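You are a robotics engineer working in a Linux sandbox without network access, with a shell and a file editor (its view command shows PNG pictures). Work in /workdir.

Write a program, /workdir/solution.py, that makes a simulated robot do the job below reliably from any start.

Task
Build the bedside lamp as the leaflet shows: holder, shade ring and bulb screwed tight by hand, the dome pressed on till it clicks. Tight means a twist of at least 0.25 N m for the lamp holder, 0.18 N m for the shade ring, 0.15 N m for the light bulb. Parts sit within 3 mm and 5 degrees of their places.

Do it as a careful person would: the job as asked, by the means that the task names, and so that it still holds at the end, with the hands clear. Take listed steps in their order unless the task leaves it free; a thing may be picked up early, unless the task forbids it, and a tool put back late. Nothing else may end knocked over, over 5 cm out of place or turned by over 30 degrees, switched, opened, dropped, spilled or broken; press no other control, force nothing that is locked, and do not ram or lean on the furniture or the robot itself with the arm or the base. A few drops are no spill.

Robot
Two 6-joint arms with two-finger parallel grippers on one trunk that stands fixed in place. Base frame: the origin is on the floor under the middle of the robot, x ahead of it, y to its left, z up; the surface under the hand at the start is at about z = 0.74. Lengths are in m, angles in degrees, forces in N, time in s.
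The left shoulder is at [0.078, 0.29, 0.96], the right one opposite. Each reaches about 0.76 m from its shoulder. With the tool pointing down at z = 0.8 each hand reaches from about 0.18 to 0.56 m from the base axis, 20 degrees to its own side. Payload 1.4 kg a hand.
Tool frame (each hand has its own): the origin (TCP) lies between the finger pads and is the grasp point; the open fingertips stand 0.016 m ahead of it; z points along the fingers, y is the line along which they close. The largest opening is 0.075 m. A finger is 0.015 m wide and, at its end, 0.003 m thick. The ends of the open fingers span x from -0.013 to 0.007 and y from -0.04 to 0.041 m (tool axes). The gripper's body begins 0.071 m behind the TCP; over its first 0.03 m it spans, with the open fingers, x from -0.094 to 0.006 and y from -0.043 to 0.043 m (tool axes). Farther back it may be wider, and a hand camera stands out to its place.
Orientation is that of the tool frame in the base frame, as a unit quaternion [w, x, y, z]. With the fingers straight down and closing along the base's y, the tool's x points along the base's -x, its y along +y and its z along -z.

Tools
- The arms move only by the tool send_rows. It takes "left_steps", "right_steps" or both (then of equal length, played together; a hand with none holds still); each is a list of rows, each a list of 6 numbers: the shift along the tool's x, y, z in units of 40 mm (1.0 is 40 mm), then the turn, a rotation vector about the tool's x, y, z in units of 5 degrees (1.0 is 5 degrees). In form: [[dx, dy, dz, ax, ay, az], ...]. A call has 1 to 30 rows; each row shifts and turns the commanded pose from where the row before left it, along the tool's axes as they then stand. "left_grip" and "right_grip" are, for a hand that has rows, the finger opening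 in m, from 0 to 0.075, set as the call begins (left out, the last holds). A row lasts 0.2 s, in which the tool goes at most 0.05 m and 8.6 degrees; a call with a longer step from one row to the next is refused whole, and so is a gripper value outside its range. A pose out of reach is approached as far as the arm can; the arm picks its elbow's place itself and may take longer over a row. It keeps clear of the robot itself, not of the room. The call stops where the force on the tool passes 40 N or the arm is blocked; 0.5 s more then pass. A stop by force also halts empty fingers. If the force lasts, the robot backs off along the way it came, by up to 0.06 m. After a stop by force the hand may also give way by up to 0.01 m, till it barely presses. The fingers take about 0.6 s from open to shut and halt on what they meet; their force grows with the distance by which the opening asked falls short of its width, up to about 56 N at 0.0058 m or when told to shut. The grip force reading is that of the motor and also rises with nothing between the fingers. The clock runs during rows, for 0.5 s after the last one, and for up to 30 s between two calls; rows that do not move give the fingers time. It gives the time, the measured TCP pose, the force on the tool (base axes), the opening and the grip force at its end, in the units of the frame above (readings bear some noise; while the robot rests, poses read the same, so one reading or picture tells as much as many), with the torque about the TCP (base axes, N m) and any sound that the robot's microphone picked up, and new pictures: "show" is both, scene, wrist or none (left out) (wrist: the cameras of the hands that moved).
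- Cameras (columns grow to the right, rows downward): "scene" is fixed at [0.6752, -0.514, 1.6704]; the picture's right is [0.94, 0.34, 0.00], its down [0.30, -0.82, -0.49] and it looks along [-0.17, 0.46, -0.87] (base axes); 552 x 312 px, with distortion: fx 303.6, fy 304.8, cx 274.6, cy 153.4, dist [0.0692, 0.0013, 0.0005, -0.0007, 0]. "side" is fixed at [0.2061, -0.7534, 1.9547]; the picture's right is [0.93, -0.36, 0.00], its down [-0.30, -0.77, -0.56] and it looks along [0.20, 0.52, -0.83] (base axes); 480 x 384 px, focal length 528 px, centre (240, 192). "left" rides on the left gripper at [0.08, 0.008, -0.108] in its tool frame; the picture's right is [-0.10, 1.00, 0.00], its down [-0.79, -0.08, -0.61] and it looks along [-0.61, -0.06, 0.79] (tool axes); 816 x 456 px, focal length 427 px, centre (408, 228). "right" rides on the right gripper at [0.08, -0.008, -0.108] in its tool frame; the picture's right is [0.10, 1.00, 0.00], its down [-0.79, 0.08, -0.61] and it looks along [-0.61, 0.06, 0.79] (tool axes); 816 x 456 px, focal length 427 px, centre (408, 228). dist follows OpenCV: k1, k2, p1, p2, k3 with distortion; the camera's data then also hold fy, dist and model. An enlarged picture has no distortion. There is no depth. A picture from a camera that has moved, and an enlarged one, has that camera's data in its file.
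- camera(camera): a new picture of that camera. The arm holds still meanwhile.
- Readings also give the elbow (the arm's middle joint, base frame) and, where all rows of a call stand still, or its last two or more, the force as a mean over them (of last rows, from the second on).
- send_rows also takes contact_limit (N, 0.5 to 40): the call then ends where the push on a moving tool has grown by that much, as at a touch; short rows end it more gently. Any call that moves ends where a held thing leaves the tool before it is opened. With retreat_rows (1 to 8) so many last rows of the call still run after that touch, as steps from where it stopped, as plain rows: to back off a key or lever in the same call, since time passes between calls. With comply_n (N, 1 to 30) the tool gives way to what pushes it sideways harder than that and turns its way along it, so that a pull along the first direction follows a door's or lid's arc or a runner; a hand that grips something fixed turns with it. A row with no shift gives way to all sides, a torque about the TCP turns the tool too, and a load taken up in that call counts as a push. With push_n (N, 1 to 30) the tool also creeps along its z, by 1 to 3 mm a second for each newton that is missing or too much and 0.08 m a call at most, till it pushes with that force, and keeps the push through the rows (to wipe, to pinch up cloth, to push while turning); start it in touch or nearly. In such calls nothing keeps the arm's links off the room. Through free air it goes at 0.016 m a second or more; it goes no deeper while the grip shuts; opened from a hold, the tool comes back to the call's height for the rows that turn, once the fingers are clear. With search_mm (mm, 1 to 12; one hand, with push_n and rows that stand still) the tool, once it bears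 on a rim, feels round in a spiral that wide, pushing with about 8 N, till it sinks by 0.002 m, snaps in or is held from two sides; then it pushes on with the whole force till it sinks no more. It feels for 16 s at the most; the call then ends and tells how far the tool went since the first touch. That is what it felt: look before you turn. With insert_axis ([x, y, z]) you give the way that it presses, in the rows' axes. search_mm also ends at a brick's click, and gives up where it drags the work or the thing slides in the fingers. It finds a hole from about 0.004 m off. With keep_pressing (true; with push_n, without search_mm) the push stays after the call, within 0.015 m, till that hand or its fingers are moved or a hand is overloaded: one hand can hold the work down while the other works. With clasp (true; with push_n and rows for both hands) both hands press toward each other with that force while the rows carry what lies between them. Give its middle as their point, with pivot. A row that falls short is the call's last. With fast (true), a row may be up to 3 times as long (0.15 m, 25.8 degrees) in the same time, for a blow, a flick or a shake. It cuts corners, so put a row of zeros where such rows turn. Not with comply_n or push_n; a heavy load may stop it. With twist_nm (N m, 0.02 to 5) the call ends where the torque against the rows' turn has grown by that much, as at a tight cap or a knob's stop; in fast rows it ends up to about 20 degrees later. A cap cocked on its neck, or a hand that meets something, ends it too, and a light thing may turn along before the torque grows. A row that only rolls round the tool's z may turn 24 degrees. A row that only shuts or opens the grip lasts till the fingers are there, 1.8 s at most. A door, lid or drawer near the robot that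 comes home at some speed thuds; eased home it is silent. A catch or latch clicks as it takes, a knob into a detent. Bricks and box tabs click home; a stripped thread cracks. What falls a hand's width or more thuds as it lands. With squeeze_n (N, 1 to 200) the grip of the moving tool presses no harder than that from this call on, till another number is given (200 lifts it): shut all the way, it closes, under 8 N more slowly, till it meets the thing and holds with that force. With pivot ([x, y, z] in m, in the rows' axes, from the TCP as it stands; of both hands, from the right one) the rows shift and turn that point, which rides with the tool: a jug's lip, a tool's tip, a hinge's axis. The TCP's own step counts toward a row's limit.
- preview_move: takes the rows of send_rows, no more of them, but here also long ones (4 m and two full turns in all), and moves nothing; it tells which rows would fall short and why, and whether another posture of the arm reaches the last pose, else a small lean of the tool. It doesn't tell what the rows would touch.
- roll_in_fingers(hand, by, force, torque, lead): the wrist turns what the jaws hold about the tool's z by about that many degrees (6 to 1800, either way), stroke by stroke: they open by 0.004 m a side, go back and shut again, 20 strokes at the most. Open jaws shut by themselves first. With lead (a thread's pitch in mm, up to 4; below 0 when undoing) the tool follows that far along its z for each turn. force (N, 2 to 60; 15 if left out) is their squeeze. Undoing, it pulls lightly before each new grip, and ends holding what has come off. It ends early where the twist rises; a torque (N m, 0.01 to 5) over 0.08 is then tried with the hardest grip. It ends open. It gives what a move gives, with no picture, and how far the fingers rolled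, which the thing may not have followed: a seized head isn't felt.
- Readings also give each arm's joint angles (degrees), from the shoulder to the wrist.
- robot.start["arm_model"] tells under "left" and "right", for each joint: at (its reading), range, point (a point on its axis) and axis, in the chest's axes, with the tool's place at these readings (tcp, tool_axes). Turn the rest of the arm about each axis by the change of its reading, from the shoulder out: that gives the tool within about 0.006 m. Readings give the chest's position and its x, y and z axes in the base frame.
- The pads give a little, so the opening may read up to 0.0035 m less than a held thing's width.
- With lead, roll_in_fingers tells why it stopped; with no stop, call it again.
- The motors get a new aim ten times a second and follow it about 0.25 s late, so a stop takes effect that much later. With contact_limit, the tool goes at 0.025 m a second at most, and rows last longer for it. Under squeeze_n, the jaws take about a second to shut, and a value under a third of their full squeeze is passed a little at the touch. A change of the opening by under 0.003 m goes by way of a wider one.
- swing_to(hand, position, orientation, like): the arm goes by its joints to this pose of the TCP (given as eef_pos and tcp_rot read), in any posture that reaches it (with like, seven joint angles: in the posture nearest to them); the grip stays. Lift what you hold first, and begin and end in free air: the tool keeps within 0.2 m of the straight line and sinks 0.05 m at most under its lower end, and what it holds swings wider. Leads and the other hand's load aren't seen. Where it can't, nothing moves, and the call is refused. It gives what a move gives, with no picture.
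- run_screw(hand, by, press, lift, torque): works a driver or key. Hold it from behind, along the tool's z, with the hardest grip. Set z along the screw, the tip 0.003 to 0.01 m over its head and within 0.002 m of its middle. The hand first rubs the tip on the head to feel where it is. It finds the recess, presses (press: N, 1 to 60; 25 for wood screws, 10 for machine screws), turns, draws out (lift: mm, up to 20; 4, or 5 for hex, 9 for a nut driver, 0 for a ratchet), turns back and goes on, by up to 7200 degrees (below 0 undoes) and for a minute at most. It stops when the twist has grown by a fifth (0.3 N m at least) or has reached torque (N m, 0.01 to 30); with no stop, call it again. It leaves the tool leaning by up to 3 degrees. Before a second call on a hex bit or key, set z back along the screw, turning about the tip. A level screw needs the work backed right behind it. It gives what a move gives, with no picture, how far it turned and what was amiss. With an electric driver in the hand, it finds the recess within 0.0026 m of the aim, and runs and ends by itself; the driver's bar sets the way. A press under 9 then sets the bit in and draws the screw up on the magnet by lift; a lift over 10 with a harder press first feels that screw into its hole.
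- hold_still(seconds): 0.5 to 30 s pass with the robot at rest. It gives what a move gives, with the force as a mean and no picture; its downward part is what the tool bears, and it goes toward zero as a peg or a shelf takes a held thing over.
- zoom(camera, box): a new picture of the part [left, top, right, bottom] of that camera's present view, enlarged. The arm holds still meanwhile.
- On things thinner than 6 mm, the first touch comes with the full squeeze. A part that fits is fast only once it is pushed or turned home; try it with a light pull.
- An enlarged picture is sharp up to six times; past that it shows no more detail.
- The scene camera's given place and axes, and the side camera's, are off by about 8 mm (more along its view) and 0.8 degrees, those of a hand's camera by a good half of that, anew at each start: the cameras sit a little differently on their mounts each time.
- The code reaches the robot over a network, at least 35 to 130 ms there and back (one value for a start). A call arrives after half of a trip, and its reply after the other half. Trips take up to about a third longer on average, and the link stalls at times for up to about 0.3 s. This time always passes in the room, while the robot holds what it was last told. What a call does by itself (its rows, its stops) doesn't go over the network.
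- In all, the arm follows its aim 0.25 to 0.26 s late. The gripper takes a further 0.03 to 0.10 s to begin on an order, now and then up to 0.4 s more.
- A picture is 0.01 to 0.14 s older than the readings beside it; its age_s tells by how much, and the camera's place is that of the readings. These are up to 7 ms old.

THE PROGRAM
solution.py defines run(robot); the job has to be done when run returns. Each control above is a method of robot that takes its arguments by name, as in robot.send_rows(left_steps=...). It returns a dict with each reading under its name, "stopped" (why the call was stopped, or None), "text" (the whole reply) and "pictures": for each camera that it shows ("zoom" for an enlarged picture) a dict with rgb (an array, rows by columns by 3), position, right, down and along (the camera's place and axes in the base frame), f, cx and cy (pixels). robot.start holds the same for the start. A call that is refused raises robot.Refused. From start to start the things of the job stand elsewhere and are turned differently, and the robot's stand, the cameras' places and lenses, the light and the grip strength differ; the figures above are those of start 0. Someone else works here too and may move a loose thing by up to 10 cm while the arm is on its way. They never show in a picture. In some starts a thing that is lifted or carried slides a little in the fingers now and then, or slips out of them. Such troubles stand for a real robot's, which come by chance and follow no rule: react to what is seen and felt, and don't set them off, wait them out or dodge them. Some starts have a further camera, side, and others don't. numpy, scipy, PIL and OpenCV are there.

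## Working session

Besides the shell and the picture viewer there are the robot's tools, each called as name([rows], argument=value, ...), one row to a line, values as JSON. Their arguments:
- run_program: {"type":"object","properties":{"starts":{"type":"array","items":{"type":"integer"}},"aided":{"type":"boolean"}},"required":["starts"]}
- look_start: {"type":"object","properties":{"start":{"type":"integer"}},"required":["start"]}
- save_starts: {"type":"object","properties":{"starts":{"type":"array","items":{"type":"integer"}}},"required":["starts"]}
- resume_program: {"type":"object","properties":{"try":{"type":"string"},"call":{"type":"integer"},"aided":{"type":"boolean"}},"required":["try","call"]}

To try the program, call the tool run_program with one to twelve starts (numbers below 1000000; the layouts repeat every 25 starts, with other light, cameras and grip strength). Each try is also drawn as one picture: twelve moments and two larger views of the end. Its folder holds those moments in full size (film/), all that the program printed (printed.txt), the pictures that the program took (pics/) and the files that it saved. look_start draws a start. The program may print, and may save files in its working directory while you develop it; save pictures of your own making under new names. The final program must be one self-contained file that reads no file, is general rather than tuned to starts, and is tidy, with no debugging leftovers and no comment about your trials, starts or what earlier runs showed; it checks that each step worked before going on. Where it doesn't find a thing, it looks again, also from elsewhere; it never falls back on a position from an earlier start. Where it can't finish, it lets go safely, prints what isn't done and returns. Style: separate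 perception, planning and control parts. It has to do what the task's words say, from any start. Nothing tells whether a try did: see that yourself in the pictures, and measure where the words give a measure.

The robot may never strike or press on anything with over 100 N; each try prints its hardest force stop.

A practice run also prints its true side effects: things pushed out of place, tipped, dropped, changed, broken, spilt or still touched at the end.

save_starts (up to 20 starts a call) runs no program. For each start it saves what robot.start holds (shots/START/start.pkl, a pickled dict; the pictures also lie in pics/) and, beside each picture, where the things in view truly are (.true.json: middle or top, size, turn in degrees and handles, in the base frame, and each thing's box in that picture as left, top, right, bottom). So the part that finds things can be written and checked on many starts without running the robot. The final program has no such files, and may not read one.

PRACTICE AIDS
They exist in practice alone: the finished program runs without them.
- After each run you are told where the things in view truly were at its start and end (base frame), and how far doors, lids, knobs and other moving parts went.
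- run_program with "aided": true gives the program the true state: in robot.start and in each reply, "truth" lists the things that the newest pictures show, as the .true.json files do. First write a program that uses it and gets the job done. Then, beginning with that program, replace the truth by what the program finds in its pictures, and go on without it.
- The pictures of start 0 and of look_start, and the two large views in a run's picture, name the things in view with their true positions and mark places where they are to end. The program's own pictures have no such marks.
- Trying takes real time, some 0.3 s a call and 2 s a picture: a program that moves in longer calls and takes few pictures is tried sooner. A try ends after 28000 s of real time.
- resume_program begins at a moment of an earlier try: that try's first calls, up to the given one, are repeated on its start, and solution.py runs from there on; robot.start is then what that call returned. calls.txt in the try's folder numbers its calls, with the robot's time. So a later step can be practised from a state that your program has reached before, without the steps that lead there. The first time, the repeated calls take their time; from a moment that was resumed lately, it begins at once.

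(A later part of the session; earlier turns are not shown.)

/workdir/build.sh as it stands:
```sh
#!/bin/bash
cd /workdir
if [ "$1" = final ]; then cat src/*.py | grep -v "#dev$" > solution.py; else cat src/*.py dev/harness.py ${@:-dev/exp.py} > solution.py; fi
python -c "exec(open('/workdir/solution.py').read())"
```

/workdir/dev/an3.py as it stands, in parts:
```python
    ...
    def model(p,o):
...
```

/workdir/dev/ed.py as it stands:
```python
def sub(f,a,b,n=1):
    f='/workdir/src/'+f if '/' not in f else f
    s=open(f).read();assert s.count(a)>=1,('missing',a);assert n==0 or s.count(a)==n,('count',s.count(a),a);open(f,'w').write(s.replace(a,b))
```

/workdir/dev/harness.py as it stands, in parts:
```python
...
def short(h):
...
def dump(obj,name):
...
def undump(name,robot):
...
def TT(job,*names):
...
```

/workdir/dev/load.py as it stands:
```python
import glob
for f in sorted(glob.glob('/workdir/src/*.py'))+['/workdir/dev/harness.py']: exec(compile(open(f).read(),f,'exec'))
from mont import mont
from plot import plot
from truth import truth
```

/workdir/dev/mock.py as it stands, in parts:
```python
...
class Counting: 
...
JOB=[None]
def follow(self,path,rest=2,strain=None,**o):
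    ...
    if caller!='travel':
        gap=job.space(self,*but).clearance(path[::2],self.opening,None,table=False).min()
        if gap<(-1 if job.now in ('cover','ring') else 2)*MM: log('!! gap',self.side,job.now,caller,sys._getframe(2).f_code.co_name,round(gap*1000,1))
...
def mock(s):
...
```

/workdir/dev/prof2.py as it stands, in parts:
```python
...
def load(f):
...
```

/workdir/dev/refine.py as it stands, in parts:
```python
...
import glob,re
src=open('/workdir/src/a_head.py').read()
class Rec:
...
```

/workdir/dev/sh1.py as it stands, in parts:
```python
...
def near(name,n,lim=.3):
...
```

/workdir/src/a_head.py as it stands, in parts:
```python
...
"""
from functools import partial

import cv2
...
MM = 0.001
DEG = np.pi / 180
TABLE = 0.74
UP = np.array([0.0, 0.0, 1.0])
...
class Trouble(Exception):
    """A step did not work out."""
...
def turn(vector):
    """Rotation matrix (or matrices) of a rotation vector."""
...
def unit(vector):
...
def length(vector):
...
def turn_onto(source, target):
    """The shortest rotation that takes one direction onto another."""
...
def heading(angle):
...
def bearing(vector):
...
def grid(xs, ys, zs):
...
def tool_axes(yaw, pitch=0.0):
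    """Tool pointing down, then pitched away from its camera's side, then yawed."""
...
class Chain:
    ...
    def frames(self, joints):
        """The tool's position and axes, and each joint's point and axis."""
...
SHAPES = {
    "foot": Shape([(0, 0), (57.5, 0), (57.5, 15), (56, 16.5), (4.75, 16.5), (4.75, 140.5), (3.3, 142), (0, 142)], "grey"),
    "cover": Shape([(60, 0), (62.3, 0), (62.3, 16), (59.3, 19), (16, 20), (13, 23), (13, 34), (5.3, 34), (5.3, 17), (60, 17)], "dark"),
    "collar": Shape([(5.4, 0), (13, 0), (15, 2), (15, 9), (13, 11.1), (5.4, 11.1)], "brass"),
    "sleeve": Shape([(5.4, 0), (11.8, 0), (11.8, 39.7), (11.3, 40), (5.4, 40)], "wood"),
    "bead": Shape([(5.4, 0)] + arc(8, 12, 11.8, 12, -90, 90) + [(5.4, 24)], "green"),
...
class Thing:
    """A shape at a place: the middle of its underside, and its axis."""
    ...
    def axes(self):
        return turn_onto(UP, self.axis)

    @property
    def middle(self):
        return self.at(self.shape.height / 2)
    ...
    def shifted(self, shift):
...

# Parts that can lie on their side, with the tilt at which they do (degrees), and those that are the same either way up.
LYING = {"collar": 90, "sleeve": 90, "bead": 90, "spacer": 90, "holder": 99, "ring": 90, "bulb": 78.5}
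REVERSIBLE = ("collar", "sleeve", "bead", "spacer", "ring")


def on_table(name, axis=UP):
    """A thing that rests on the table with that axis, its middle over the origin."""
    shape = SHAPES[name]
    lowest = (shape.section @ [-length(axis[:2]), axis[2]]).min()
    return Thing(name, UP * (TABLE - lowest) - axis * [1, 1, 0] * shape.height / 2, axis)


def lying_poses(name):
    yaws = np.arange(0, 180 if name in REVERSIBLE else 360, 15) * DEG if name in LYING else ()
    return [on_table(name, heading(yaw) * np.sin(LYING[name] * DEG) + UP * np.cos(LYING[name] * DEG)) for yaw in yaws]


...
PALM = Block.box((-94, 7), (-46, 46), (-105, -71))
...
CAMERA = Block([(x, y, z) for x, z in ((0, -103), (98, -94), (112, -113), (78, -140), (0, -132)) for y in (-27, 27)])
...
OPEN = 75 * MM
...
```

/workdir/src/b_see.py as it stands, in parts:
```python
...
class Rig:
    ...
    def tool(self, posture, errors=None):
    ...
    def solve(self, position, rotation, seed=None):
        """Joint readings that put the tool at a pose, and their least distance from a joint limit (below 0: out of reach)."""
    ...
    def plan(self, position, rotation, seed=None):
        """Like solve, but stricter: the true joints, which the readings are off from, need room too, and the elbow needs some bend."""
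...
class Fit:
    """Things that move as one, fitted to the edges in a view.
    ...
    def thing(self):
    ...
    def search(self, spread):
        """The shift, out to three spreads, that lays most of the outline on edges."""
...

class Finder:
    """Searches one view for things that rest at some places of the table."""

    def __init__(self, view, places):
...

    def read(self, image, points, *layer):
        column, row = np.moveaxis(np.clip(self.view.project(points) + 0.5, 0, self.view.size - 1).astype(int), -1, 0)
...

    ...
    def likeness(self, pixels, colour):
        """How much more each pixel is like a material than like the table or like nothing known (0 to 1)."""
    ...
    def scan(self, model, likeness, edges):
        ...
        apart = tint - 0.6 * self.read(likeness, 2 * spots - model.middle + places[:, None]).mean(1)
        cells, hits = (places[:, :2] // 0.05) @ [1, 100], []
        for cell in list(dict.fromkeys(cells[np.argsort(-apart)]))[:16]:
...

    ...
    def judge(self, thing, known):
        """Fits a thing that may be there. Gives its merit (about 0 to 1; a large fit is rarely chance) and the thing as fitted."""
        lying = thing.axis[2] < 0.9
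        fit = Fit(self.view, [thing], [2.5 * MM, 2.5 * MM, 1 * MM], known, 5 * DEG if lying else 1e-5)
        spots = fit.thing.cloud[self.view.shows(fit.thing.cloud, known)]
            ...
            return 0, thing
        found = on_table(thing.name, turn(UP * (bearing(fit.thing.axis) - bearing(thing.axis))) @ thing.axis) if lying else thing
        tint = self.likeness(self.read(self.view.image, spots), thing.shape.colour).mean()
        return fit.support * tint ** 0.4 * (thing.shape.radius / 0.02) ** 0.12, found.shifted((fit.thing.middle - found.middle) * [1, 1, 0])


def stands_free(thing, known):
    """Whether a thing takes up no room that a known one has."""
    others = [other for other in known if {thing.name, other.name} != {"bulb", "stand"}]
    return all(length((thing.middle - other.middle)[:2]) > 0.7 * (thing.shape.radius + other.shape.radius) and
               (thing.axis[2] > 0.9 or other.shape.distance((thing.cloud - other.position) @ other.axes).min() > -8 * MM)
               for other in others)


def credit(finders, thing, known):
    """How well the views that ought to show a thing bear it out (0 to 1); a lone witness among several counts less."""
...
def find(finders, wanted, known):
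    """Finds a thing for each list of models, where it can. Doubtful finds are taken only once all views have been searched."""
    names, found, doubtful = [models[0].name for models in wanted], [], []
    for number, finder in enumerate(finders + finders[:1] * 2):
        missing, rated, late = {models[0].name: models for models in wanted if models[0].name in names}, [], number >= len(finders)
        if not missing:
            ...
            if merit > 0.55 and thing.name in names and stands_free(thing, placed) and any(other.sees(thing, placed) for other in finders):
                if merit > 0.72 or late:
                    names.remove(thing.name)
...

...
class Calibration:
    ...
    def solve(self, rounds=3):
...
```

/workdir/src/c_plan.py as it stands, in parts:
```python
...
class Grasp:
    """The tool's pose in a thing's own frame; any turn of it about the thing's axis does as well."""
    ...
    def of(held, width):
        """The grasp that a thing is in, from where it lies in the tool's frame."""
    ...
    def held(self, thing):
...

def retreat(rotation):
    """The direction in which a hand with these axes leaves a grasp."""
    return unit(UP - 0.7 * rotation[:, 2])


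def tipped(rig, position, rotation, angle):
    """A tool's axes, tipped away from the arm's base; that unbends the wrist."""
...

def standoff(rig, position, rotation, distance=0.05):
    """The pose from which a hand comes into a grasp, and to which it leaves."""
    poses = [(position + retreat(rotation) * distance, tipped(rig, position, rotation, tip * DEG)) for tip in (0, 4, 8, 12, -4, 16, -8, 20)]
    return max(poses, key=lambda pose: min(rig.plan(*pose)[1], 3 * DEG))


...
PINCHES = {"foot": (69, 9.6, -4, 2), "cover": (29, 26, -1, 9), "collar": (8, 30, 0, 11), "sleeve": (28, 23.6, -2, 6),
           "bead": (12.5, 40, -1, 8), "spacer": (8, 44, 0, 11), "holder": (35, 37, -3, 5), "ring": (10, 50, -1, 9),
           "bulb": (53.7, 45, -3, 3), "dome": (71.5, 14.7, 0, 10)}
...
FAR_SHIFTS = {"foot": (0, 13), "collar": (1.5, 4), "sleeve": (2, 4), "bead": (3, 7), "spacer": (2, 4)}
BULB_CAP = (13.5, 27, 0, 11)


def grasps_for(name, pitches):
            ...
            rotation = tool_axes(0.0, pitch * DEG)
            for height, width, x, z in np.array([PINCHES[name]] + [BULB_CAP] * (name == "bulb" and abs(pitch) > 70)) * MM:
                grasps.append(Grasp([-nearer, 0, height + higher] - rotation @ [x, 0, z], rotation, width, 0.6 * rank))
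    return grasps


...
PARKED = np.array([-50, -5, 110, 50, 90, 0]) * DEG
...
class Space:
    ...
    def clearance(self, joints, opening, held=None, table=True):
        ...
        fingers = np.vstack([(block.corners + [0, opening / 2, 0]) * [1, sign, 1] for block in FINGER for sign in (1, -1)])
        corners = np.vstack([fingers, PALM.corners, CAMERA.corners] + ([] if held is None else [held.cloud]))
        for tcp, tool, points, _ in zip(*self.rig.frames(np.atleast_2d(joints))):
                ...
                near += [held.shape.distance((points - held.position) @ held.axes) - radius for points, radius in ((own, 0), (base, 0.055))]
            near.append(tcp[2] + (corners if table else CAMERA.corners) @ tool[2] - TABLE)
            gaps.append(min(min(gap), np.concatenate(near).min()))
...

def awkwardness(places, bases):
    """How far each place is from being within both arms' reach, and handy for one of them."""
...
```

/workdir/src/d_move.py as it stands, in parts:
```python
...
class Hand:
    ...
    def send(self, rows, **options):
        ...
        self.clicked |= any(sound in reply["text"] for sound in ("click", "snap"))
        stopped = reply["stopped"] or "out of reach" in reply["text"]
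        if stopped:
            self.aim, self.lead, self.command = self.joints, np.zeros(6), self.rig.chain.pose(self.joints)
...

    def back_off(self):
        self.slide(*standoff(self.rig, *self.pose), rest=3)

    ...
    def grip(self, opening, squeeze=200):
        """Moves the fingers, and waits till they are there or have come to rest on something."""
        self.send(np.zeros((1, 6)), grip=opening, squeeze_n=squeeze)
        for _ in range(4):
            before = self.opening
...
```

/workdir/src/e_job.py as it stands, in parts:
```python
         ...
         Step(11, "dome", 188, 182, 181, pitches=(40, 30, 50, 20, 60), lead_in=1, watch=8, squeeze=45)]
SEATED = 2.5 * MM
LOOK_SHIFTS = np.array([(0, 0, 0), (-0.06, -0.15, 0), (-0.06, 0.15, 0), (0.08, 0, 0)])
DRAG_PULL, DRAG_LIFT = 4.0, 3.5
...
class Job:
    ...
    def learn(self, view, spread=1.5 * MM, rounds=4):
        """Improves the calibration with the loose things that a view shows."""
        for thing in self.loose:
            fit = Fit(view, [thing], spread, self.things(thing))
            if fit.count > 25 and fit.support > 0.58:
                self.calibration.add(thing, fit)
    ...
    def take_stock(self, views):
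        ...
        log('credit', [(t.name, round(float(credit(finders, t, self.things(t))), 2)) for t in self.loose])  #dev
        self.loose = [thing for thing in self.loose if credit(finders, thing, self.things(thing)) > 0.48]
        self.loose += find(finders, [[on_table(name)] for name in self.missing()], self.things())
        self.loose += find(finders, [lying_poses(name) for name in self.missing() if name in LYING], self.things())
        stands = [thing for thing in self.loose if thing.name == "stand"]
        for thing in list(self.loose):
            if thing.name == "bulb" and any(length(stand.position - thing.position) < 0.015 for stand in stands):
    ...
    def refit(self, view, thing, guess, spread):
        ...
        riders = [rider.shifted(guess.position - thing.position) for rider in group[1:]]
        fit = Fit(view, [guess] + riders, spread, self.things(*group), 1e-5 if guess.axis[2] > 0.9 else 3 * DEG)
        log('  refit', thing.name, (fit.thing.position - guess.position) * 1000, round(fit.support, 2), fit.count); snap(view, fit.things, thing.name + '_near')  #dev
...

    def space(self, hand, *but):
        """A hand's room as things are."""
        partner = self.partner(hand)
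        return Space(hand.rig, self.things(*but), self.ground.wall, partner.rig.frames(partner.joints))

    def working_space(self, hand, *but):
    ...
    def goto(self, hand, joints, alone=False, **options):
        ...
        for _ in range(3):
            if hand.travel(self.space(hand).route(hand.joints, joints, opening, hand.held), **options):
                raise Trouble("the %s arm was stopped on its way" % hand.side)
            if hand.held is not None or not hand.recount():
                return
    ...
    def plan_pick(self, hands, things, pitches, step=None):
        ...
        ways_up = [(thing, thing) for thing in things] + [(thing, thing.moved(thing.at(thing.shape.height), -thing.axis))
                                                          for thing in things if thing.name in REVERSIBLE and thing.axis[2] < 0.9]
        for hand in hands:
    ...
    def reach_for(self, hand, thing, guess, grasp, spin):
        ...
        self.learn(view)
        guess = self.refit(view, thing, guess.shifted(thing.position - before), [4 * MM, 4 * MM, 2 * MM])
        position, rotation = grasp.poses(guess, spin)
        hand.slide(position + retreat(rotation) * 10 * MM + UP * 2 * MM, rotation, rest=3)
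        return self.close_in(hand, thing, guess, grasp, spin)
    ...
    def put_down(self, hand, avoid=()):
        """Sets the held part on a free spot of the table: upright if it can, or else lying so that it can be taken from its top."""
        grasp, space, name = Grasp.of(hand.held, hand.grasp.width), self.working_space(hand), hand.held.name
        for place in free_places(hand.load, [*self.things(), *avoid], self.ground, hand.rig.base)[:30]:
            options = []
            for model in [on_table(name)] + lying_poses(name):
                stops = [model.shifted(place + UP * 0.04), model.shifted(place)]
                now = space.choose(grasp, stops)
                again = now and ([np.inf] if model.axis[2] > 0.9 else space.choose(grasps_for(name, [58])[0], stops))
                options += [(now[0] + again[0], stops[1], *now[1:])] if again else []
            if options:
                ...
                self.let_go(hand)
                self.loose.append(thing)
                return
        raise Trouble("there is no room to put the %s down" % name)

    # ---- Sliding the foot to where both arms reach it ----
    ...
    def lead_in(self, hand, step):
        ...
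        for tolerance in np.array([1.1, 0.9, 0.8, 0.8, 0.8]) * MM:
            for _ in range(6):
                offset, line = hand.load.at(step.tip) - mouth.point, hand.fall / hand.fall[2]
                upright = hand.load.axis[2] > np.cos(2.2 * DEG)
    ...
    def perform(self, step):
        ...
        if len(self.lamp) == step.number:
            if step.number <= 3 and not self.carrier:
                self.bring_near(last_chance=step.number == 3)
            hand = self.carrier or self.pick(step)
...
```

```bash
cd /workdir; cat > /tmp/e1.py <<'E'
exec(open('/workdir/dev/ed.py').read())
# ---- geometry
sub('a_head.py','''        return turn_onto(UP, self.axis)

    @property
    def middle(self):''','''        return turn_onto(UP, self.axis) if self.axis[2] > -0.5 else turn_onto(-UP, self.axis) * [1, -1, -1]

    @property
    def upright(self):
        return self.axis[2] > np.cos(DEG)

    @property
    def lying(self):
        return abs(self.axis[2]) < 0.25

    @property
    def lowest(self):
        """The height of its lowest point above the table."""
        return self.position[2] + (self.shape.section @ [-length(self.axis[:2]), self.axis[2]]).min() - TABLE

    @property
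    def tumbled(self):
        """Whether it leans or rests on another thing, or stands on its head."""
        return not (self.upright or self.lying) or self.lowest > 6 * MM

    @property
    def middle(self):''')
sub('a_head.py','''    shape = SHAPES[name]
    lowest = (shape.section @ [-length(axis[:2]), axis[2]]).min()
    return Thing(name, UP * (TABLE - lowest) - axis * [1, 1, 0] * shape.height / 2, axis)
''','''    thing = Thing(name, -axis * SHAPES[name].height / 2, axis)
    return thing.shifted(-UP * thing.lowest)


def tilted_poses(name, tilt, yaws):
    return [on_table(name, heading(yaw) * np.sin(tilt) + UP * np.cos(tilt)) for yaw in yaws * DEG]
''')
sub('a_head.py','''    yaws = np.arange(0, 180 if name in REVERSIBLE else 360, 15) * DEG if name in LYING else ()
    return [on_table(name, heading(yaw) * np.sin(LYING[name] * DEG) + UP * np.cos(LYING[name] * DEG)) for yaw in yaws]
''','''    return tilted_poses(name, LYING[name] * DEG, np.arange(0, 180 if name in REVERSIBLE else 360, 15)) if name in LYING else []


def leaning_poses(name):
    """A part with one side up on something else, and one that can stand on its head in that way too."""
    tilts = np.arctan(np.array([17, 38]) * MM / (2 * SHAPES[name].radius))
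    headlong = name in HEADLONG
    return [on_table(name, -UP)] * headlong + [pose for tilt in [*tilts, *(np.pi - tilts[:headlong])]
                                               for pose in tilted_poses(name, tilt, np.arange(0, 360, 36))]
''')
sub('a_head.py','''# Parts that can lie on their side, with the tilt at which they do (degrees), and those that are the same either way up.
''','''# Parts that can lie on their side, with the tilt at which they do (degrees), those that are the same either way up,
# and those that can stand on their heads.
''')
sub('a_head.py','''REVERSIBLE = ("collar", "sleeve", "bead", "spacer", "ring")
''','''REVERSIBLE = ("collar", "sleeve", "bead", "spacer", "ring")
HEADLONG = ("cover", "holder")
''')
# ---- perception
sub('b_see.py','''class Finder:
    """Searches one view for things that rest at some places of the table."""
''','''def perches(places, things):
    """The places over which a thing stands, raised to its top there."""
    cloud = np.vstack([thing.cloud for thing in things])
    under = cKDTree(cloud[:, :2]).query(places[:, :2], 60, distance_upper_bound=8 * MM)[1]
    heights = np.append(cloud[:, 2] - TABLE, 0)[under].max(1)
    return (places + np.outer(heights, UP))[heights > 7 * MM]


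class Finder:
    """Searches one view for things that rest at some places of the table."""
''')
sub('b_see.py','''    def read(self, image, points, *layer):''','''    def on_top_of(self, things):
        """A finder for what rests on these things."""
        finder = copy(self)
        finder.places = perches(self.places, things)
        return finder

    def read(self, image, points, *layer):''')
sub('a_head.py','''from functools import partial
''','''from copy import copy
from functools import partial
''')
sub('b_see.py','''        cells, hits = (places[:, :2] // 0.05) @ [1, 100], []''','''        cells, hits = (places // [0.05, 0.05, 0.015]) @ [1, 100, 10000], []''')
sub('b_see.py','''        lying = thing.axis[2] < 0.9
        fit = Fit(self.view, [thing], [2.5 * MM, 2.5 * MM, 1 * MM], known, 5 * DEG if lying else 1e-5)''','''        fit = Fit(self.view, [thing], [2.5 * MM, 2.5 * MM, 1 * MM], known, 1e-5 if thing.upright else 5 * DEG)''')
sub('b_see.py','''        found = on_table(thing.name, turn(UP * (bearing(fit.thing.axis) - bearing(thing.axis))) @ thing.axis) if lying else thing
        tint = self.likeness(self.read(self.view.image, spots), thing.shape.colour).mean()
        return fit.support * tint ** 0.4 * (thing.shape.radius / 0.02) ** 0.12, found.shifted((fit.thing.middle - found.middle) * [1, 1, 0])
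''','''        axis = turn(UP * (bearing(fit.thing.axis) - bearing(thing.axis))) @ thing.axis if thing.lying else fit.thing.axis
        found = on_table(thing.name, axis).shifted(fit.thing.middle * [1, 1, 0] + UP * thing.lowest)
        tint = self.likeness(self.read(self.view.image, spots), thing.shape.colour).mean()
        return fit.support * tint ** 0.4 * (thing.shape.radius / 0.02) ** 0.12, found
''')
sub('b_see.py','''    """Whether a thing takes up no room that a known one has."""
    others = [other for other in known if {thing.name, other.name} != {"bulb", "stand"}]
''','''    """Whether a thing takes up no room on the table that a known one has."""
    others = [] if thing.tumbled else [other for other in known if {thing.name, other.name} != {"bulb", "stand"}]
''')
sub('b_see.py','(thing.axis[2] > 0.9 or other','(thing.upright or other')
# ---- job
sub('e_job.py','''        for thing in self.loose:
            fit = Fit(view, [thing], spread, self.things(thing))
            if fit.count > 25 and fit.support > 0.58:''','''        for thing in self.loose:
            fit = Fit(view, [thing], spread, self.things(thing))
            if fit.count > 25 and fit.support > 0.58 and not thing.tumbled:''')
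sub('e_job.py','''        self.loose = [thing for thing in self.loose if credit(finders, thing, self.things(thing)) > 0.48]
''','''        self.loose = [thing for thing in self.loose if not thing.tumbled and credit(finders, thing, self.things(thing)) > 0.48]
''')
sub('e_job.py','''        stands = [thing for thing in self.loose if thing.name == "stand"]
''','''        if self.lamp and self.missing():
            self.loose += find(finders, [leaning_poses(name) for name in self.missing() if name != "stand"], self.things())
            finders = [finder.on_top_of(self.things()) for finder in finders]
            self.loose += find(finders, [[on_table(name)] + lying_poses(name) for name in self.missing()], self.things())
        stands = [thing for thing in self.loose if thing.name == "stand"]
''')
sub('e_job.py','1e-5 if guess.axis[2] > 0.9 else 3 * DEG','1e-5 if guess.upright else 3 * DEG')
sub('e_job.py','thing.name in REVERSIBLE and thing.axis[2] < 0.9]','thing.name in REVERSIBLE and thing.lying]')
sub('e_job.py','[np.inf] if model.axis[2] > 0.9 else','[np.inf] if model.upright else')
E
python /tmp/e1.py; cat > dev/tumb.py <<'E'
exec(open('/workdir/dev/prof2.py').read())
import re
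VERBOSE=len(os.environ.get('V',''))>0
def snap(*a): pass
def stock_errors(job): return ''
def batches(d):
    fs=sorted(glob.glob(d+'/v*_stock.pkl'),key=lambda f:int(re.search(r'/v(\d+)_',f).group(1)));out=[[]];last=None
    for f in fs:
        n=int(re.search(r'/v(\d+)_',f).group(1))
        if last and n!=last+1: out.append([])
        out[-1].append(f);last=n
    return out
if __name__=='__main__':
  for arg in sys.argv[1:]:
    d,j,b=arg.split(':');d='runs/'+d
    job=undump(f'{d}/job{j}.pkl',None);views=[load(f)[0] for f in batches(d)[int(b)]]
    for v in views:
        if v.rig: v.rig=[h.rig for h in job.hands if h.side==v.rig.side][0]
    miss=job.missing();old=list(job.things());t=time.time();job.take_stock(views)
    new=[t for t in job.loose if t not in old]
    F=job.finders(views)
    print(arg,'was missing',miss,'%.0fs'%(time.time()-t),[(t.name,t.middle*1000,round(np.arccos(t.axis[2])/DEG,1),round(t.lowest*1000,1),round(credit(F,t,job.things(t)),2)) for t in new],[l.strip() for l in open(d+'/log.txt') if l.startswith('DROPPED')][-1:])
    dump(job,'/tmp/tumb_%s.pkl'%d[-3:])
E
OMP_NUM_THREADS=1 python dev/tumb.py 049_start200:2:1 049_start203:2:1 049_start204:2:1 2>&1 | grep -v "^credit" & OMP_NUM_THREADS=1 python dev/tumb.py 049_start206:4:3 049_start208:2:1 049_start205:3:2 049_start202:5:4 2>&1 | grep -v "^credit"; wait
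```

```text
STOCK missing [] 
049_start200:2:1 was missing ['cover'] 19s [('cover', array([380.8,  61.3, 765.9]), np.float64(8.4), np.float64(0.0), np.float64(0.99))] ['DROPPED cover [381.  63. 736.] tilt 9 yaw 79.0']
STOCK missing [] 
049_start203:2:1 was missing ['cover'] 24s [('cover', array([370.6, -52.6, 766.7]), np.float64(9.1), np.float64(0.0), np.float64(1.01))] []
STOCK missing [] 
049_start204:2:1 was missing ['cover'] 21s [('cover', array([464.7,  74.3, 757.7]), np.float64(176.6), np.float64(0.0), np.float64(0.84))] ['DROPPED cover [465.  77. 735.] tilt 176 yaw -148.0']
STOCK missing [] 
049_start206:4:3 was missing ['cover'] 22s [('cover', array([432.5,  84.2, 758.3]), np.float64(174.0), np.float64(0.0), np.float64(0.78))] ['DROPPED cover [433.  85. 735.] tilt 175 yaw 130.0']
STOCK missing [] 
049_start208:2:1 was missing ['cover'] 23s [('cover', array([429.5,  68. , 757.7]), np.float64(176.8), np.float64(0.0), np.float64(0.85))] ['DROPPED cover [429.  69. 736.] tilt 177 yaw 131.0']
STOCK missing [] 
049_start205:3:2 was missing ['holder'] 62s [('holder', array([ 377.8, -221.7,  762.1]), np.float64(179.1), np.float64(0.0), np.float64(0.92))] ['DROPPED holder [ 379. -222.  740.] tilt 180 yaw -45.0']
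STOCK missing [] 
049_start202:5:4 was missing ['sleeve'] 51s [('sleeve', array([452.8,  66.6, 784. ]), np.float64(0.0), np.float64(24.0), np.float64(0.84))] ['DROPPED sleeve [455.  67. 764.] tilt 0 yaw -34.0']
```

```bash
cd /workdir; diff -r dev/src_old6 src | grep -c '^[<>]'; cat > dev/tumb2.py <<'E'
exec(open('/workdir/dev/tumb.py').read().split("if __name__")[0])
import builtins
_log=log
def log(*a): pass
for arg in sys.argv[1:]:
    d,j,b=arg.split(':');d='runs/'+d
    job=undump(f'{d}/job{j}.pkl',None);views=[load(f)[0] for f in batches(d)[int(b)]]
    for v in views:
        if v.rig: v.rig=[h.rig for h in job.hands if h.side==v.rig.side][0]
    job.take_stock(views);F=job.finders(views);P=[f.on_top_of(job.things()) for f in F]
    for name in ('cover','collar','sleeve','bead','spacer','holder','ring','bulb','shade','dome'):
        t=time.time()
        a=find(F,[leaning_poses(name)],job.things());c=find(P,[[on_table(name)]+lying_poses(name)],job.things())
        print(arg,name,'%.0fs'%(time.time()-t),[(k,t.middle*1000,round(np.arccos(t.axis[2])/DEG),round(t.lowest*1000),round(credit(F,t,job.things()),2),min(job.things(),key=lambda o:length(o.middle-t.middle)).name) for k,x in (('lean',a),('perch',c)) for t in x],flush=True)
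E
(OMP_NUM_THREADS=1 python dev/tumb2.py 049_start207:4:3 > /tmp/fp1.txt 2>&1 &) ; (OMP_NUM_THREADS=1 python dev/tumb2.py 049_start202:2:1 > /tmp/fp2.txt 2>&1 &); sed -n '/def plan_pick/,/def reach_for/p;/def pick/,/def lift/p' src/e_job.py
```

```text
89
    def plan_pick(self, hands, things, pitches, step=None):
        """The hand, thing, grasp and spin that suit the picking and, given a step, the work at the lamp as well; or None."""
        stops, best = step and self.stops(step), None
        ways_up = [(thing, thing) for thing in things] + [(thing, thing.moved(thing.at(thing.shape.height), -thing.axis))
                                                          for thing in things if thing.name in REVERSIBLE and thing.lying]
        for hand in hands:
            there = self.working_space(hand, *self.lamp)
            for grasp in grasps_for(things[0].name, pitches):
                later = there.choose(grasp, stops) if step else [0]
                merit = later and later[0] + (0.3 * min(len(there.sweep(grasp, stops)), 20) if step and step.twist else 0)
                for thing, guess in ways_up if later else ():
                    now = self.working_space(hand, thing).choose(grasp, [guess, guess.shifted(UP * 0.04)])
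                    if now and (best is None or now[0] + merit > best[0]):
                        best = now[0] + merit, hand, thing, guess, grasp, now[1]
        return best and best[1:]

    def reach_for(self, hand, thing, guess, grasp, spin):
    def pick(self, step):
        """Picks up the step's part. If it cannot go straight to the lamp, or slides in the fingers, it is laid down and taken anew."""
        for _ in range(4):
            things = [thing for thing in self.loose if thing.name == step.name]
            plan = things and self.plan_pick(self.hands, things, step.pitches, step)
            if plan:
                hand = self.lift(*plan, step.squeeze)
                if hand.holds_well:
                    return hand
                log('SLID', step.name)  #dev
                self.put_down(hand)
            elif not things or not self.move_aside(things):
                break
        raise Trouble("no %s is found that a hand can take" % step.name)

    def move_aside(self, things, avoid=()):
        """Moves one of some things of a kind to a free and handy spot. Tells whether a hand could take one."""
        hands = [hand for hand in self.hands if len(free_places(things[0], [*self.things(), *avoid], self.ground, hand.rig.base)) > 1]
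        plan = self.plan_pick(hands, things, (30, 40, 20, 46, 10, 49, 52, -20, -30, -40, 80, -80, 100, -100))
        if plan:
            self.put_down(self.lift(*plan, 30), avoid)
        return bool(plan)

    def lift(self, hand, thing, guess, grasp, spin, squeeze):
```

```bash
cd /workdir; cat > /tmp/e2.py <<'E'
exec(open('/workdir/dev/ed.py').read())
sub('c_plan.py','''def retreat(rotation):
    """The direction in which a hand with these axes leaves a grasp."""
    return unit(UP - 0.7 * rotation[:, 2])
''','''def retreat(rotation, up=UP):
    """The direction in which a hand with these axes leaves a grasp; up is the thing's open side."""
    return unit(up - 0.7 * rotation[:, 2])
''')
sub('c_plan.py','''def standoff(rig, position, rotation, distance=0.05):
    """The pose from which a hand comes into a grasp, and to which it leaves."""
    poses = [(position + retreat(rotation) * distance, tipped(rig, position, rotation, tip * DEG)) for tip in (0, 4, 8, 12, -4, 16, -8, 20)]
    return max(poses, key=lambda pose: min(rig.plan(*pose)[1], 3 * DEG))
''','''def standoff(rig, position, rotation, up=UP):
    """The pose from which a hand comes into a grasp, and to which it leaves."""
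    away = position + retreat(rotation, up) * 0.05
    poses = [(away, tipped(rig, position, rotation, tip * DEG)) for tip in (0, 4, 8, 12, -4, 16, -8, 20)]
    return max(poses, key=lambda pose: min(rig.plan(*pose)[1], 3 * DEG))
''')
sub('c_plan.py','''BULB_CAP = (13.5, 27, 0, 11)
''','''# Lying parts can also be pinched at their lower ends; those that stand on their heads are, the cover so far off its axis.
LOW_PINCHES = {"bulb": (13.5, 27, 0, 11), "holder": (7.5, 46, 0, 8), "cover": (5, 2.3, 0, 10)}
SKIRT = 61.2 * MM
''')
sub('c_plan.py','''            for height, width, x, z in np.array([PINCHES[name]] + [BULB_CAP] * (name == "bulb" and abs(pitch) > 70)) * MM:
                grasps.append(Grasp([-nearer, 0, height + higher] - rotation @ [x, 0, z], rotation, width, 0.6 * rank))
    return grasps
''','''            pinches = [PINCHES[name]] * (name != "holder" or pitch > -70)
            pinches += [LOW_PINCHES[name]] if abs(pitch) > 70 and name in LOW_PINCHES and name in LYING else []
            for height, width, x, z in np.array(pinches) * MM:
                grasps.append(Grasp([-nearer, 0, height + higher] - rotation @ [x, 0, z], rotation, width, 0.6 * rank))
    return grasps


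def headlong_grasps(name, pitches):
    """Grasps of a part that stands on its head."""
    height, width, x, z = np.array(LOW_PINCHES[name]) * MM
    rotations = [turn([np.pi, 0, 0]) @ tool_axes(0.0, pitch * DEG) for pitch in pitches]
    return [Grasp([0, aside, height] - rotation @ [x, 0, z], rotation, width, 0.6 * rank)
            for rank, rotation in enumerate(rotations) for aside in ((SKIRT, -SKIRT) if name == "cover" else (0,))]
''')
sub('c_plan.py','''            near.append(tcp[2] + (corners if table else CAMERA.corners) @ tool[2] - TABLE)''','''            near.append(tcp[2] + (corners if table else body) @ tool[2] - TABLE)''')
sub('c_plan.py','''        corners = np.vstack([fingers, PALM.corners, CAMERA.corners] + ([] if held is None else [held.cloud]))''','''        body = np.vstack([PALM.corners, CAMERA.corners])
        corners = np.vstack([fingers, body] + ([] if held is None else [held.cloud]))''')
sub('d_move.py','''    def back_off(self):
        self.slide(*standoff(self.rig, *self.pose), rest=3)''','''    def back_off(self, up=UP):
        self.slide(*standoff(self.rig, *self.pose, up), rest=3)''')
sub('e_job.py','def plan_pick(self, hands, things, pitches, step=None):','def plan_pick(self, hands, things, grasps, step=None):')
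sub('e_job.py','for grasp in grasps_for(things[0].name, pitches):','for grasp in grasps:')
sub('e_job.py','self.plan_pick(self.hands, things, step.pitches, step)','self.plan_pick(self.hands, things, grasps_for(step.name, step.pitches), step)')
sub('e_job.py','self.plan_pick(hands, things, (30, 40, 20, 46, 10, 49, 52, -20, -30, -40, 80, -80, 100, -100))','self.plan_pick(hands, things, grasps_for(things[0].name, ANY_PITCH))')
sub('e_job.py','''SEATED = 2.5 * MM
''','''ANY_PITCH = (30, 40, 20, 46, 10, 49, 52, -20, -30, -40, 80, -80, 100, -100)
SEATED = 2.5 * MM
''')
E
python /tmp/e2.py; cat > /tmp/t2.py <<'E'
exec(open('/workdir/dev/load.py').read())
import itertools
job=undump('/tmp/tumb_204.pkl',None)
print(job.hands[0].rig.chain.limits/DEG, job.bases*1000)
for n in (204,206,208,205):
    job=undump('/tmp/tumb_%d.pkl'%n,None)
    t=[t for t in job.loose if t.tumbled][0]
    for hand in job.hands:
        sp=job.working_space(hand,t)
        print(n,hand.side,[(p,[round(c[0],1) if c else None for g in headlong_grasps(t.name,[p]) for c in [sp.choose(g,[t,t.shifted(UP*.04)])]]) for p in (-30,-15,0,15,30,45,55)])
for n in (200,203,202):
    job=undump('/tmp/tumb_%d.pkl'%n,None)
    t=[t for t in job.loose if t.tumbled][0];step=[s for s in STEPS if s.name==t.name][0]
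    p=job.plan_pick(job.hands,[t],grasps_for(t.name,step.pitches),step);print(n,p and (p[0].side,p[3].cost))
job=undump('/tmp/tumb_208.pkl',None);job.loose=[t for t in job.loose if not t.tumbled]
giver,taker=job.hands
for name,ps in (('cover',(-20,0,20,45)),('holder',(-20,20,45))):
  for p in ps:
    for g in headlong_grasps(name,[p]):
        res=[]
        for x,z,az,el in itertools.product((0.3,0.38),(0.97,),(-135,-90,-45),(-30,0,25,50)):
            axis=heading(az*DEG)*np.cos(el*DEG)+UP*np.sin(el*DEG)
            t=Thing(name,[x,0,z],axis)
            a=job.working_space(giver).choose(g,[t])
            if not a: continue
            sp=Space(taker.rig,job.things(),job.ground.wall,giver.rig.frames(a[2][0]))
            for q in (44,20,0,-20):
                b=sp.choose(grasps_for(name,[q])[0],[t,t.shifted(axis*.04)])
                if b: res.append((round(a[0]+b[0],1),x,az,el,q))
        print(name,p,len(res),sorted(res)[::-1][:5],flush=True)
E
OMP_NUM_THREADS=1 python /tmp/t2.py | sed 's/np.float64//g'; cat /tmp/fp1.txt /tmp/fp2.txt | sed 's/np.float64//g'
```

```text
[[-148.  -88.    2.  -88.    2. -118.]
 [ 173.  118.  175.   88.  178.  118.]] [[  54.2  300.5  918.9]
 [  73.6 -302.7  913.4]]
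204 left [(-30, [(5.1), (4.1)]), (-15, [(5.0), (4.1)]), (0, [(4.3), (5.6)]), (15, [(3.8), (6.5)]), (30, [(4.3), (6.2)]), (45, [(3.8), (6.3)]), (55, [(3.0), None])]
204 right [(-30, [(2.7), (2.6)]), (-15, [(2.7), None]), (0, [None, None]), (15, [(3.7), None]), (30, [(5.7), (3.5)]), (45, [(6.2), (3.8)]), (55, [(5.7), (2.6)])]
206 left [(-30, [(5.3), (5.3)]), (-15, [(5.2), (5.1)]), (0, [(5.2), (4.8)]), (15, [(6.6), (6.5)]), (30, [(6.6), (6.4)]), (45, [(6.5), (6.4)]), (55, [(6.5), (6.2)])]
206 right [(-30, [(4.3), (5.0)]), (-15, [(4.5), (5.2)]), (0, [(5.2), (4.6)]), (15, [(6.5), (4.7)]), (30, [(6.8), (4.1)]), (45, [(6.8), (4.1)]), (55, [(5.7), None])]
208 left [(-30, [(5.9), (6.0)]), (-15, [(5.8), (6.5)]), (0, [(6.0), (6.9)]), (15, [(6.5), (6.9)]), (30, [(6.7), (6.9)]), (45, [(6.7), (6.8)]), (55, [(4.4), (4.2)])]
208 right [(-30, [(3.1), (5.4)]), (-15, [None, (5.5)]), (0, [None, (3.1)]), (15, [(3.7), (6.6)]), (30, [(5.2), (6.9)]), (45, [(6.1), (6.9)]), (55, [(4.9), (6.3)])]
205 left [(-30, [None]), (-15, [None]), (0, [None]), (15, [None]), (30, [None]), (45, [(6.9)]), (55, [(6.1)])]
205 right [(-30, [(6.2)]), (-15, [(6.4)]), (0, [(6.9)]), (15, [(6.9)]), (30, [(6.9)]), (45, [(6.9)]), (55, [(5.3)])]
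200 ('left', 0.0)
203 ('left', 0.0)
202 ('left', 0.0)
cover -20 15 [((12.3), 0.38, -45, 0, 44), ((12.0), 0.3, -45, 0, 44), ((11.8), 0.3, -90, 0, -20), ((11.6), 0.3, -90, 0, 0), ((11.5), 0.38, -45, 25, 44)]
cover -20 19 [((11.3), 0.3, -90, 0, -20), ((11.2), 0.3, -90, 0, 0), ((11.1), 0.38, -90, 0, -20), ((10.8), 0.3, -45, 0, 44), ((10.4), 0.38, -45, 25, 44)]
cover 0 12 [((11.9), 0.38, -45, 0, 44), ((11.9), 0.3, -45, 0, 44), ((11.4), 0.3, -90, 0, -20), ((11.3), 0.38, -90, 0, -20), ((10.6), 0.38, -90, 0, 44)]
cover 0 12 [((12.0), 0.3, -45, 0, 44), ((11.5), 0.3, -90, 0, -20), ((11.2), 0.38, -45, 0, 44), ((11.2), 0.38, -90, 0, -20), ((10.8), 0.38, -90, 0, 20)]
cover 20 13 [((11.6), 0.3, -135, 0, -20), ((11.2), 0.3, -90, 0, -20), ((11.1), 0.3, -45, 0, 44), ((11.1), 0.3, -90, 0, 0), ((11.0), 0.38, -90, 0, -20)]
cover 20 9 [((11.4), 0.3, -135, 0, -20), ((10.9), 0.3, -45, 0, 44), ((10.1), 0.3, -45, -30, 44), ((9.9), 0.38, -90, 0, -20), ((9.6), 0.38, -45, 0, 44)]
cover 45 33 [((12.0), 0.38, -135, 0, -20), ((11.9), 0.3, -135, 0, -20), ((11.8), 0.3, -135, 25, -20), ((11.7), 0.3, -135, 25, 0), ((11.3), 0.38, -135, 25, 20)]
cover 45 33 [((11.7), 0.38, -135, 0, -20), ((11.7), 0.3, -135, 25, -20), ((11.6), 0.3, -135, 25, 0), ((11.4), 0.38, -135, 25, 0), ((11.4), 0.38, -135, 25, -20)]
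holder -20 15 [((12.5), 0.38, -45, 0, 44), ((12.5), 0.3, -45, 0, 44), ((11.8), 0.3, -90, 0, -20), ((11.7), 0.3, -90, 0, 0), ((11.5), 0.38, -90, 0, -20)]
holder 20 13 [((12.2), 0.3, -135, 0, -20), ((11.0), 0.3, -90, 0, -20), ((10.9), 0.38, -90, 0, -20), ((10.8), 0.3, -90, 0, 0), ((10.5), 0.3, -45, -30, 44)]
holder 45 33 [((12.1), 0.38, -135, 0, -20), ((11.9), 0.3, -135, 25, 0), ((11.8), 0.38, -135, 25, 0), ((11.8), 0.3, -135, 25, -20), ((11.8), 0.3, -135, 0, -20)]
049_start202:2:1 cover 19s [('lean', array([347.9,  99.5, 759.2]), 2, 0, (1.0), 'bead')]
049_start202:2:1 collar 68s [('lean', array([372.2, 357.6, 753.9]), 51, 0, (0.7), 'collar')]
```

```bash
cd /workdir; pkill -f "tumb2.py 049_start202"; (OMP_NUM_THREADS=1 python dev/tumb2.py 049_start202:2:2 > /tmp/fp2.txt 2>&1 &); sleep 420; cat /tmp/fp1.txt /tmp/fp2.txt | sed 's/np.float64//g'
```

```text
049_start207:4:3 cover 41s [('lean', array([425.2,  48.9, 762.1]), 5, 0, (0.76), 'cover')]
049_start207:4:3 collar 30s []
049_start207:4:3 sleeve 25s []
049_start207:4:3 bead 18s []
049_start207:4:3 spacer 69s [('lean', array([ 562.9, -193.6,  757.4]), 40, 0, (0.61), 'shade')]
049_start207:4:3 holder 108s []
049_start207:4:3 ring 53s [('lean', array([756.9,  -4. , 759.2]), 30, 0, (0.69), 'shade')]
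049_start202:2:2 cover 27s [('lean', array([393.6,  -7.3, 761.7]), 4, 0, (0.75), 'cover')]
049_start202:2:2 collar 37s [('lean', array([ 287.1, -240.1,  750.7]), 26, 0, (0.59), 'stand')]
049_start202:2:2 sleeve 30s []
049_start202:2:2 bead 31s []
049_start202:2:2 spacer 80s [('lean', array([270.9, -25.5, 750.6]), 16, 0, (0.62), 'spacer')]
049_start202:2:2 holder 114s [('lean', array([ 364.4, -116.5,  762.7]), 177, 0, (0.57), 'holder')]
049_start202:2:2 ring 66s [('lean', array([ 686.8, -116.3,  760.5]), 34, 0, (0.66), 'shade')]
```

```bash
cd /workdir; pkill -f tumb2.py; cat > /tmp/e3.py <<'E'
exec(open('/workdir/dev/ed.py').read())
sub('b_see.py','if merit > 0.72 or late:','if merit > 0.72 or (late and not thing.tumbled):')
sub('b_see.py','"""Finds a thing for each list of models, where it can. Doubtful finds are taken only once all views have been searched."""','''"""Finds a thing for each list of models, where it can.

    Doubtful finds are taken only once all views have been searched, and never in a tumbled pose.
    """''')
sub('d_move.py','''        stopped = reply["stopped"] or "out of reach" in reply["text"]
''','''        stopped = reply["stopped"] or ("out of reach" if "out of reach" in reply["text"] else None)
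''')
sub('d_move.py','''        """Moves the fingers, and waits till they are there or have come to rest on something."""
        self.send(np.zeros((1, 6)), grip=opening, squeeze_n=squeeze)
''','''        """Moves the fingers, anew if a stop halts them, and waits till they are there or have come to rest on something."""
        for _ in range(3):
            if not self.send(np.zeros((1, 6)), grip=opening, squeeze_n=squeeze):
                break
''')
sub('e_job.py','''            if hand.travel(self.space(hand).route(hand.joints, joints, opening, hand.held), **options):
                raise Trouble("the %s arm was stopped on its way" % hand.side)
''','''            stopped = hand.travel(self.space(hand).route(hand.joints, joints, opening, hand.held), **options)
            if stopped:
                raise Trouble("the %s arm did not get there, %s" % (hand.side, stopped.split(";")[0]))
''')
sub('e_job.py','''        return Space(hand.rig, self.things(*but), self.ground.wall, partner.rig.frames(partner.joints))
''','''        loads = [] if partner.held is None else [partner.load]
        return Space(hand.rig, self.things() + loads, self.ground.wall, partner.rig.frames(partner.joints))
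''')
sub('e_job.py','    def space(self, hand, *but):','    def space(self, hand):')
sub('e_job.py','''    def reach_for(self, hand, thing, guess, grasp, spin):
        """Brings the open fingers round a thing. Gives the thing as this hand sees it."""
        self.goto(hand, hand.rig.solve(*standoff(hand.rig, *grasp.poses(guess, spin)))[0], grip=grasp.opening, rest=3)''','''    def reach_for(self, hand, thing, guess, grasp, spin, up=UP):
        """Brings the open fingers round a thing, from its open side. Gives the thing as this hand sees it."""
        self.goto(hand, hand.rig.solve(*standoff(hand.rig, *grasp.poses(guess, spin), up))[0], grip=grasp.opening, rest=3)''')
sub('e_job.py','''guess.shifted(thing.position - before), [4 * MM, 4 * MM, 2 * MM])''','''guess.shifted(thing.position - before), np.array([4, 4, 4 if thing.tumbled else 2]) * MM)''')
sub('e_job.py','''position + retreat(rotation) * 10 * MM + UP * 2 * MM''','''position + retreat(rotation, up) * 10 * MM + up * 2 * MM''')
sub('e_job.py','''        for _ in range(4):
            things = [thing for thing in self.loose if thing.name == step.name]''','''        for _ in range(6):
            things = [thing for thing in self.loose if thing.name == step.name]''')
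sub('e_job.py','''            elif not things or not self.move_aside(things):
''','''            elif not (things and (self.move_aside(things) or self.make_room(things))):
''')
sub('e_job.py','''        plan = self.plan_pick(hands, things, grasps_for(things[0].name, ANY_PITCH))
        if plan:
            self.put_down(self.lift(*plan, 30), avoid)
        return bool(plan)
''','''        name, headlong = things[0].name, things[0].axis[2] < -0.5
        plan = self.plan_pick(hands, things, headlong_grasps(name, HEADLONG_PITCHES) if headlong else grasps_for(name, ANY_PITCH))
        if plan:
            hand = self.lift(*plan, 45 if plan[3].width < 15 * MM else 30)
            self.put_down(self.hand_over(hand) if headlong and name not in LYING else hand, avoid)
        return bool(plan)

    def make_room(self, things):
        """Moves a part that hems in one of some things of a kind. Tells whether there was one."""
        places = np.array([thing.middle for thing in things])
        gaps = {other: gaps_at(places, things[0].shape.radius, [other]).min()
                for other in self.loose if other.name not in (things[0].name, "stand", "bulb")}
        return any(self.move_aside([other]) for other in sorted(gaps, key=gaps.get) if gaps[other] < 0.03)

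    def plan_handover(self, giver, taker):
        """The giver's joint readings, and the taker's grasp and spin, for passing a part on in the air."""
        name, best = giver.held.name, None
        own, room = Grasp.of(giver.held, giver.grasp.width), self.working_space(giver)
        for thing in handover_poses(name, giver.rig.base, taker.rig.base):
            offer = room.choose(own, [thing, thing.shifted(-thing.axis * 0.05)])
            if offer and room.clearance(offer[2][0], giver.opening, giver.held)[0] > 0.025:
                space = Space(taker.rig, self.things(), self.ground.wall, giver.rig.frames(offer[2][0]))
                for grasp in grasps_for(name, (44, 20, 0)):
                    choice = space.choose(grasp, [thing, thing.shifted(thing.axis * 0.05)])
                    if choice and (best is None or offer[0] + choice[0] > best[0]):
                        best = offer[0] + choice[0], offer[2][0], grasp, choice[1]
        if best is None:
            raise Trouble("the %s cannot be turned over" % name)
        return best[1:]

    def hand_over(self, giver):
        """Passes a part that is held by its underside to the other hand, which takes it by its top. Gives that hand."""
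        taker = self.partner(giver)
        joints, grasp, spin = self.plan_handover(giver, taker)
        self.goto(giver, joints, rest=3)
        self.check_grip(giver, self.look(giver))
        thing = giver.load
        self.take(taker, self.reach_for(taker, thing, thing, grasp, spin, thing.axis), grasp, 45)
        self.release(giver)
        giver.back_off(-thing.axis)
        self.park(giver)
        self.check_grip(taker, self.look(taker))
        return taker
''')
sub('e_job.py','''ANY_PITCH = (30, 40, 20, 46, 10, 49, 52, -20, -30, -40, 80, -80, 100, -100)
''','''ANY_PITCH = (30, 40, 20, 46, 10, 49, 52, -20, -30, -40, 80, -80, 100, -100)
HEADLONG_PITCHES = (45, -30, 55, -20, 30, 0)
''')
sub('e_job.py','''        """Sets the held part on a free spot of the table: upright if it can, or else lying so that it can be taken from its top."""
''','''        """Sets the held part on a free spot of the table: upright, or lying so that it can be taken from its top, or else on its head."""
''')
sub('e_job.py','''            for model in [on_table(name)] + lying_poses(name):
                stops = [model.shifted(place + UP * 0.04), model.shifted(place)]
                now = space.choose(grasp, stops)
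                again = now and ([np.inf] if model.upright else space.choose(grasps_for(name, [58])[0], stops))
''','''            for model in [on_table(name)] + lying_poses(name) + [on_table(name, -UP)] * (name in HEADLONG):
                stops = [model.shifted(place + UP * 0.04), model.shifted(place)]
                now = space.choose(grasp, stops)
                again = now and (space.choose(grasps_for(name, [58])[0], stops) if model.lying else [100 if model.upright else -100])
''')
sub('e_job.py','''            if step.number <= 3 and not self.carrier:
''','''            if step.number <= 3 and not (self.carrier or step.name in self.missing() or any(thing.tumbled for thing in self.loose)):
''')
sub('c_plan.py','''def awkwardness(places, bases):''','''def handover_poses(name, giver_base, taker_base):
    """A part in the air between the arms, with its top toward the one that is to take it."""
    toward = bearing(taker_base - giver_base)
    axes = [heading(toward + yaw * DEG) * np.cos(rise * DEG) + UP * np.sin(rise * DEG) for yaw in (-45, 0, 45) for rise in (0, 25)]
    return [Thing(name, place, axis) for place in grid([0.3, 0.38], [-0.1, 0, 0.1], [0.97]) for axis in axes]


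def awkwardness(places, bases):''')
E
python /tmp/e3.py; grep -n "self.space(" src/e_job.py | cut -c1-150; sed -i 's/gap=job.space(self,\*but).clearance/p=job.partner(self);gap=Space(self.rig,job.things(*but),job.ground.wall,p.rig.frames(p.joints)).clearance/' dev/mock.py
cat > dev/mock2.py <<'E'
exec(open('/workdir/dev/mock.py').read().split("if __name__")[0])
for arg in sys.argv[1:]:
    t0=time.time();job=JOB[0]=undump(arg,Counting(None));job.s=0;job.rows=0;job.note=[];job.now='x'
    for h in job.hands: h.joints=h.aim=PARKED.copy();h.held=None;h.opening=OPEN
    step=STEPS[len(job.lamp)-1]
    try: job.perform(step)
    except Trouble as e:
        import traceback;print('TROUBLE',e,[f.name for f in traceback.extract_tb(e.__traceback__)])
    print(arg,' '.join(job.note),'cpu',round(time.time()-t0),flush=True)
E
cp runs/049_start211/job4.pkl /tmp/tumb_211.pkl; cp runs/049_start201/job3.pkl /tmp/tumb_201.pkl
OMP_NUM_THREADS=1 python dev/mock2.py /tmp/tumb_20[0-4].pkl & OMP_NUM_THREADS=1 python dev/mock2.py /tmp/tumb_20[5-8].pkl /tmp/tumb_211.pkl; wait
```

```text
103:            if self.space(hand).clearance(joints, OPEN)[0] > 0.025:
269:            stopped = hand.travel(self.space(hand).route(hand.joints, joints, opening, hand.held), **options)
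514:        post = self.space(watcher).lookout(point, elevation, doubt, self.loose, watcher.joints)
718:                if self.space(hand).clearance(hand.joints, hand.opening)[0] < 0.02:
/tmp/tumb_200.pkl cov: L44 w28/10 cpu 4
/tmp/tumb_205.pkl hol: none R135 R58 w28/9 r144 r168 r66 cpu 21
/tmp/tumb_201.pkl hol: none R100 R58 w33/9 r138 l168 l66 cpu 24
/tmp/tumb_202.pkl sle: L30 w27/9 cpu 5
/tmp/tumb_203.pkl cov: L44 w28/10 cpu 4
/tmp/tumb_206.pkl cov: none R135 L44 w28/10 cpu 18
/tmp/tumb_204.pkl cov: none L135 L44 w28/10 cpu 21
/tmp/tumb_208.pkl cov: none R135 L44 w28/10 cpu 19
/tmp/tumb_211.pkl hol: none none R30 none R80 R58 w28/9 r150 r162 r66 cpu 33
```

```bash
cd /workdir; cat > /tmp/e4.py <<'E'
exec(open('/workdir/dev/ed.py').read())
sub('e_job.py','''        thing = giver.load
''','''        thing = giver.load
        log('HANDOVER', giver.side, thing.middle * 1000, thing.axis * 100, giver.joints / DEG, short(giver), TT(self, thing.name))  #dev
''')
sub('e_job.py','''        self.check_grip(taker, self.look(taker))
''','''        log('  handed', taker.load.middle * 1000, taker.load.axis * 100, short(taker), TT(self, thing.name))  #dev
        self.check_grip(taker, self.look(taker))
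''')
sub('e_job.py','''                self.loose.append(thing)
                return
''','''                self.loose.append(thing)
                log('PUT', name, thing.middle * 1000, thing.axis * 100, TT(self, name))  #dev
                return
''')
E
python /tmp/e4.py; ./build.sh dev/exp_drop.py
```

```text
(no output)
```

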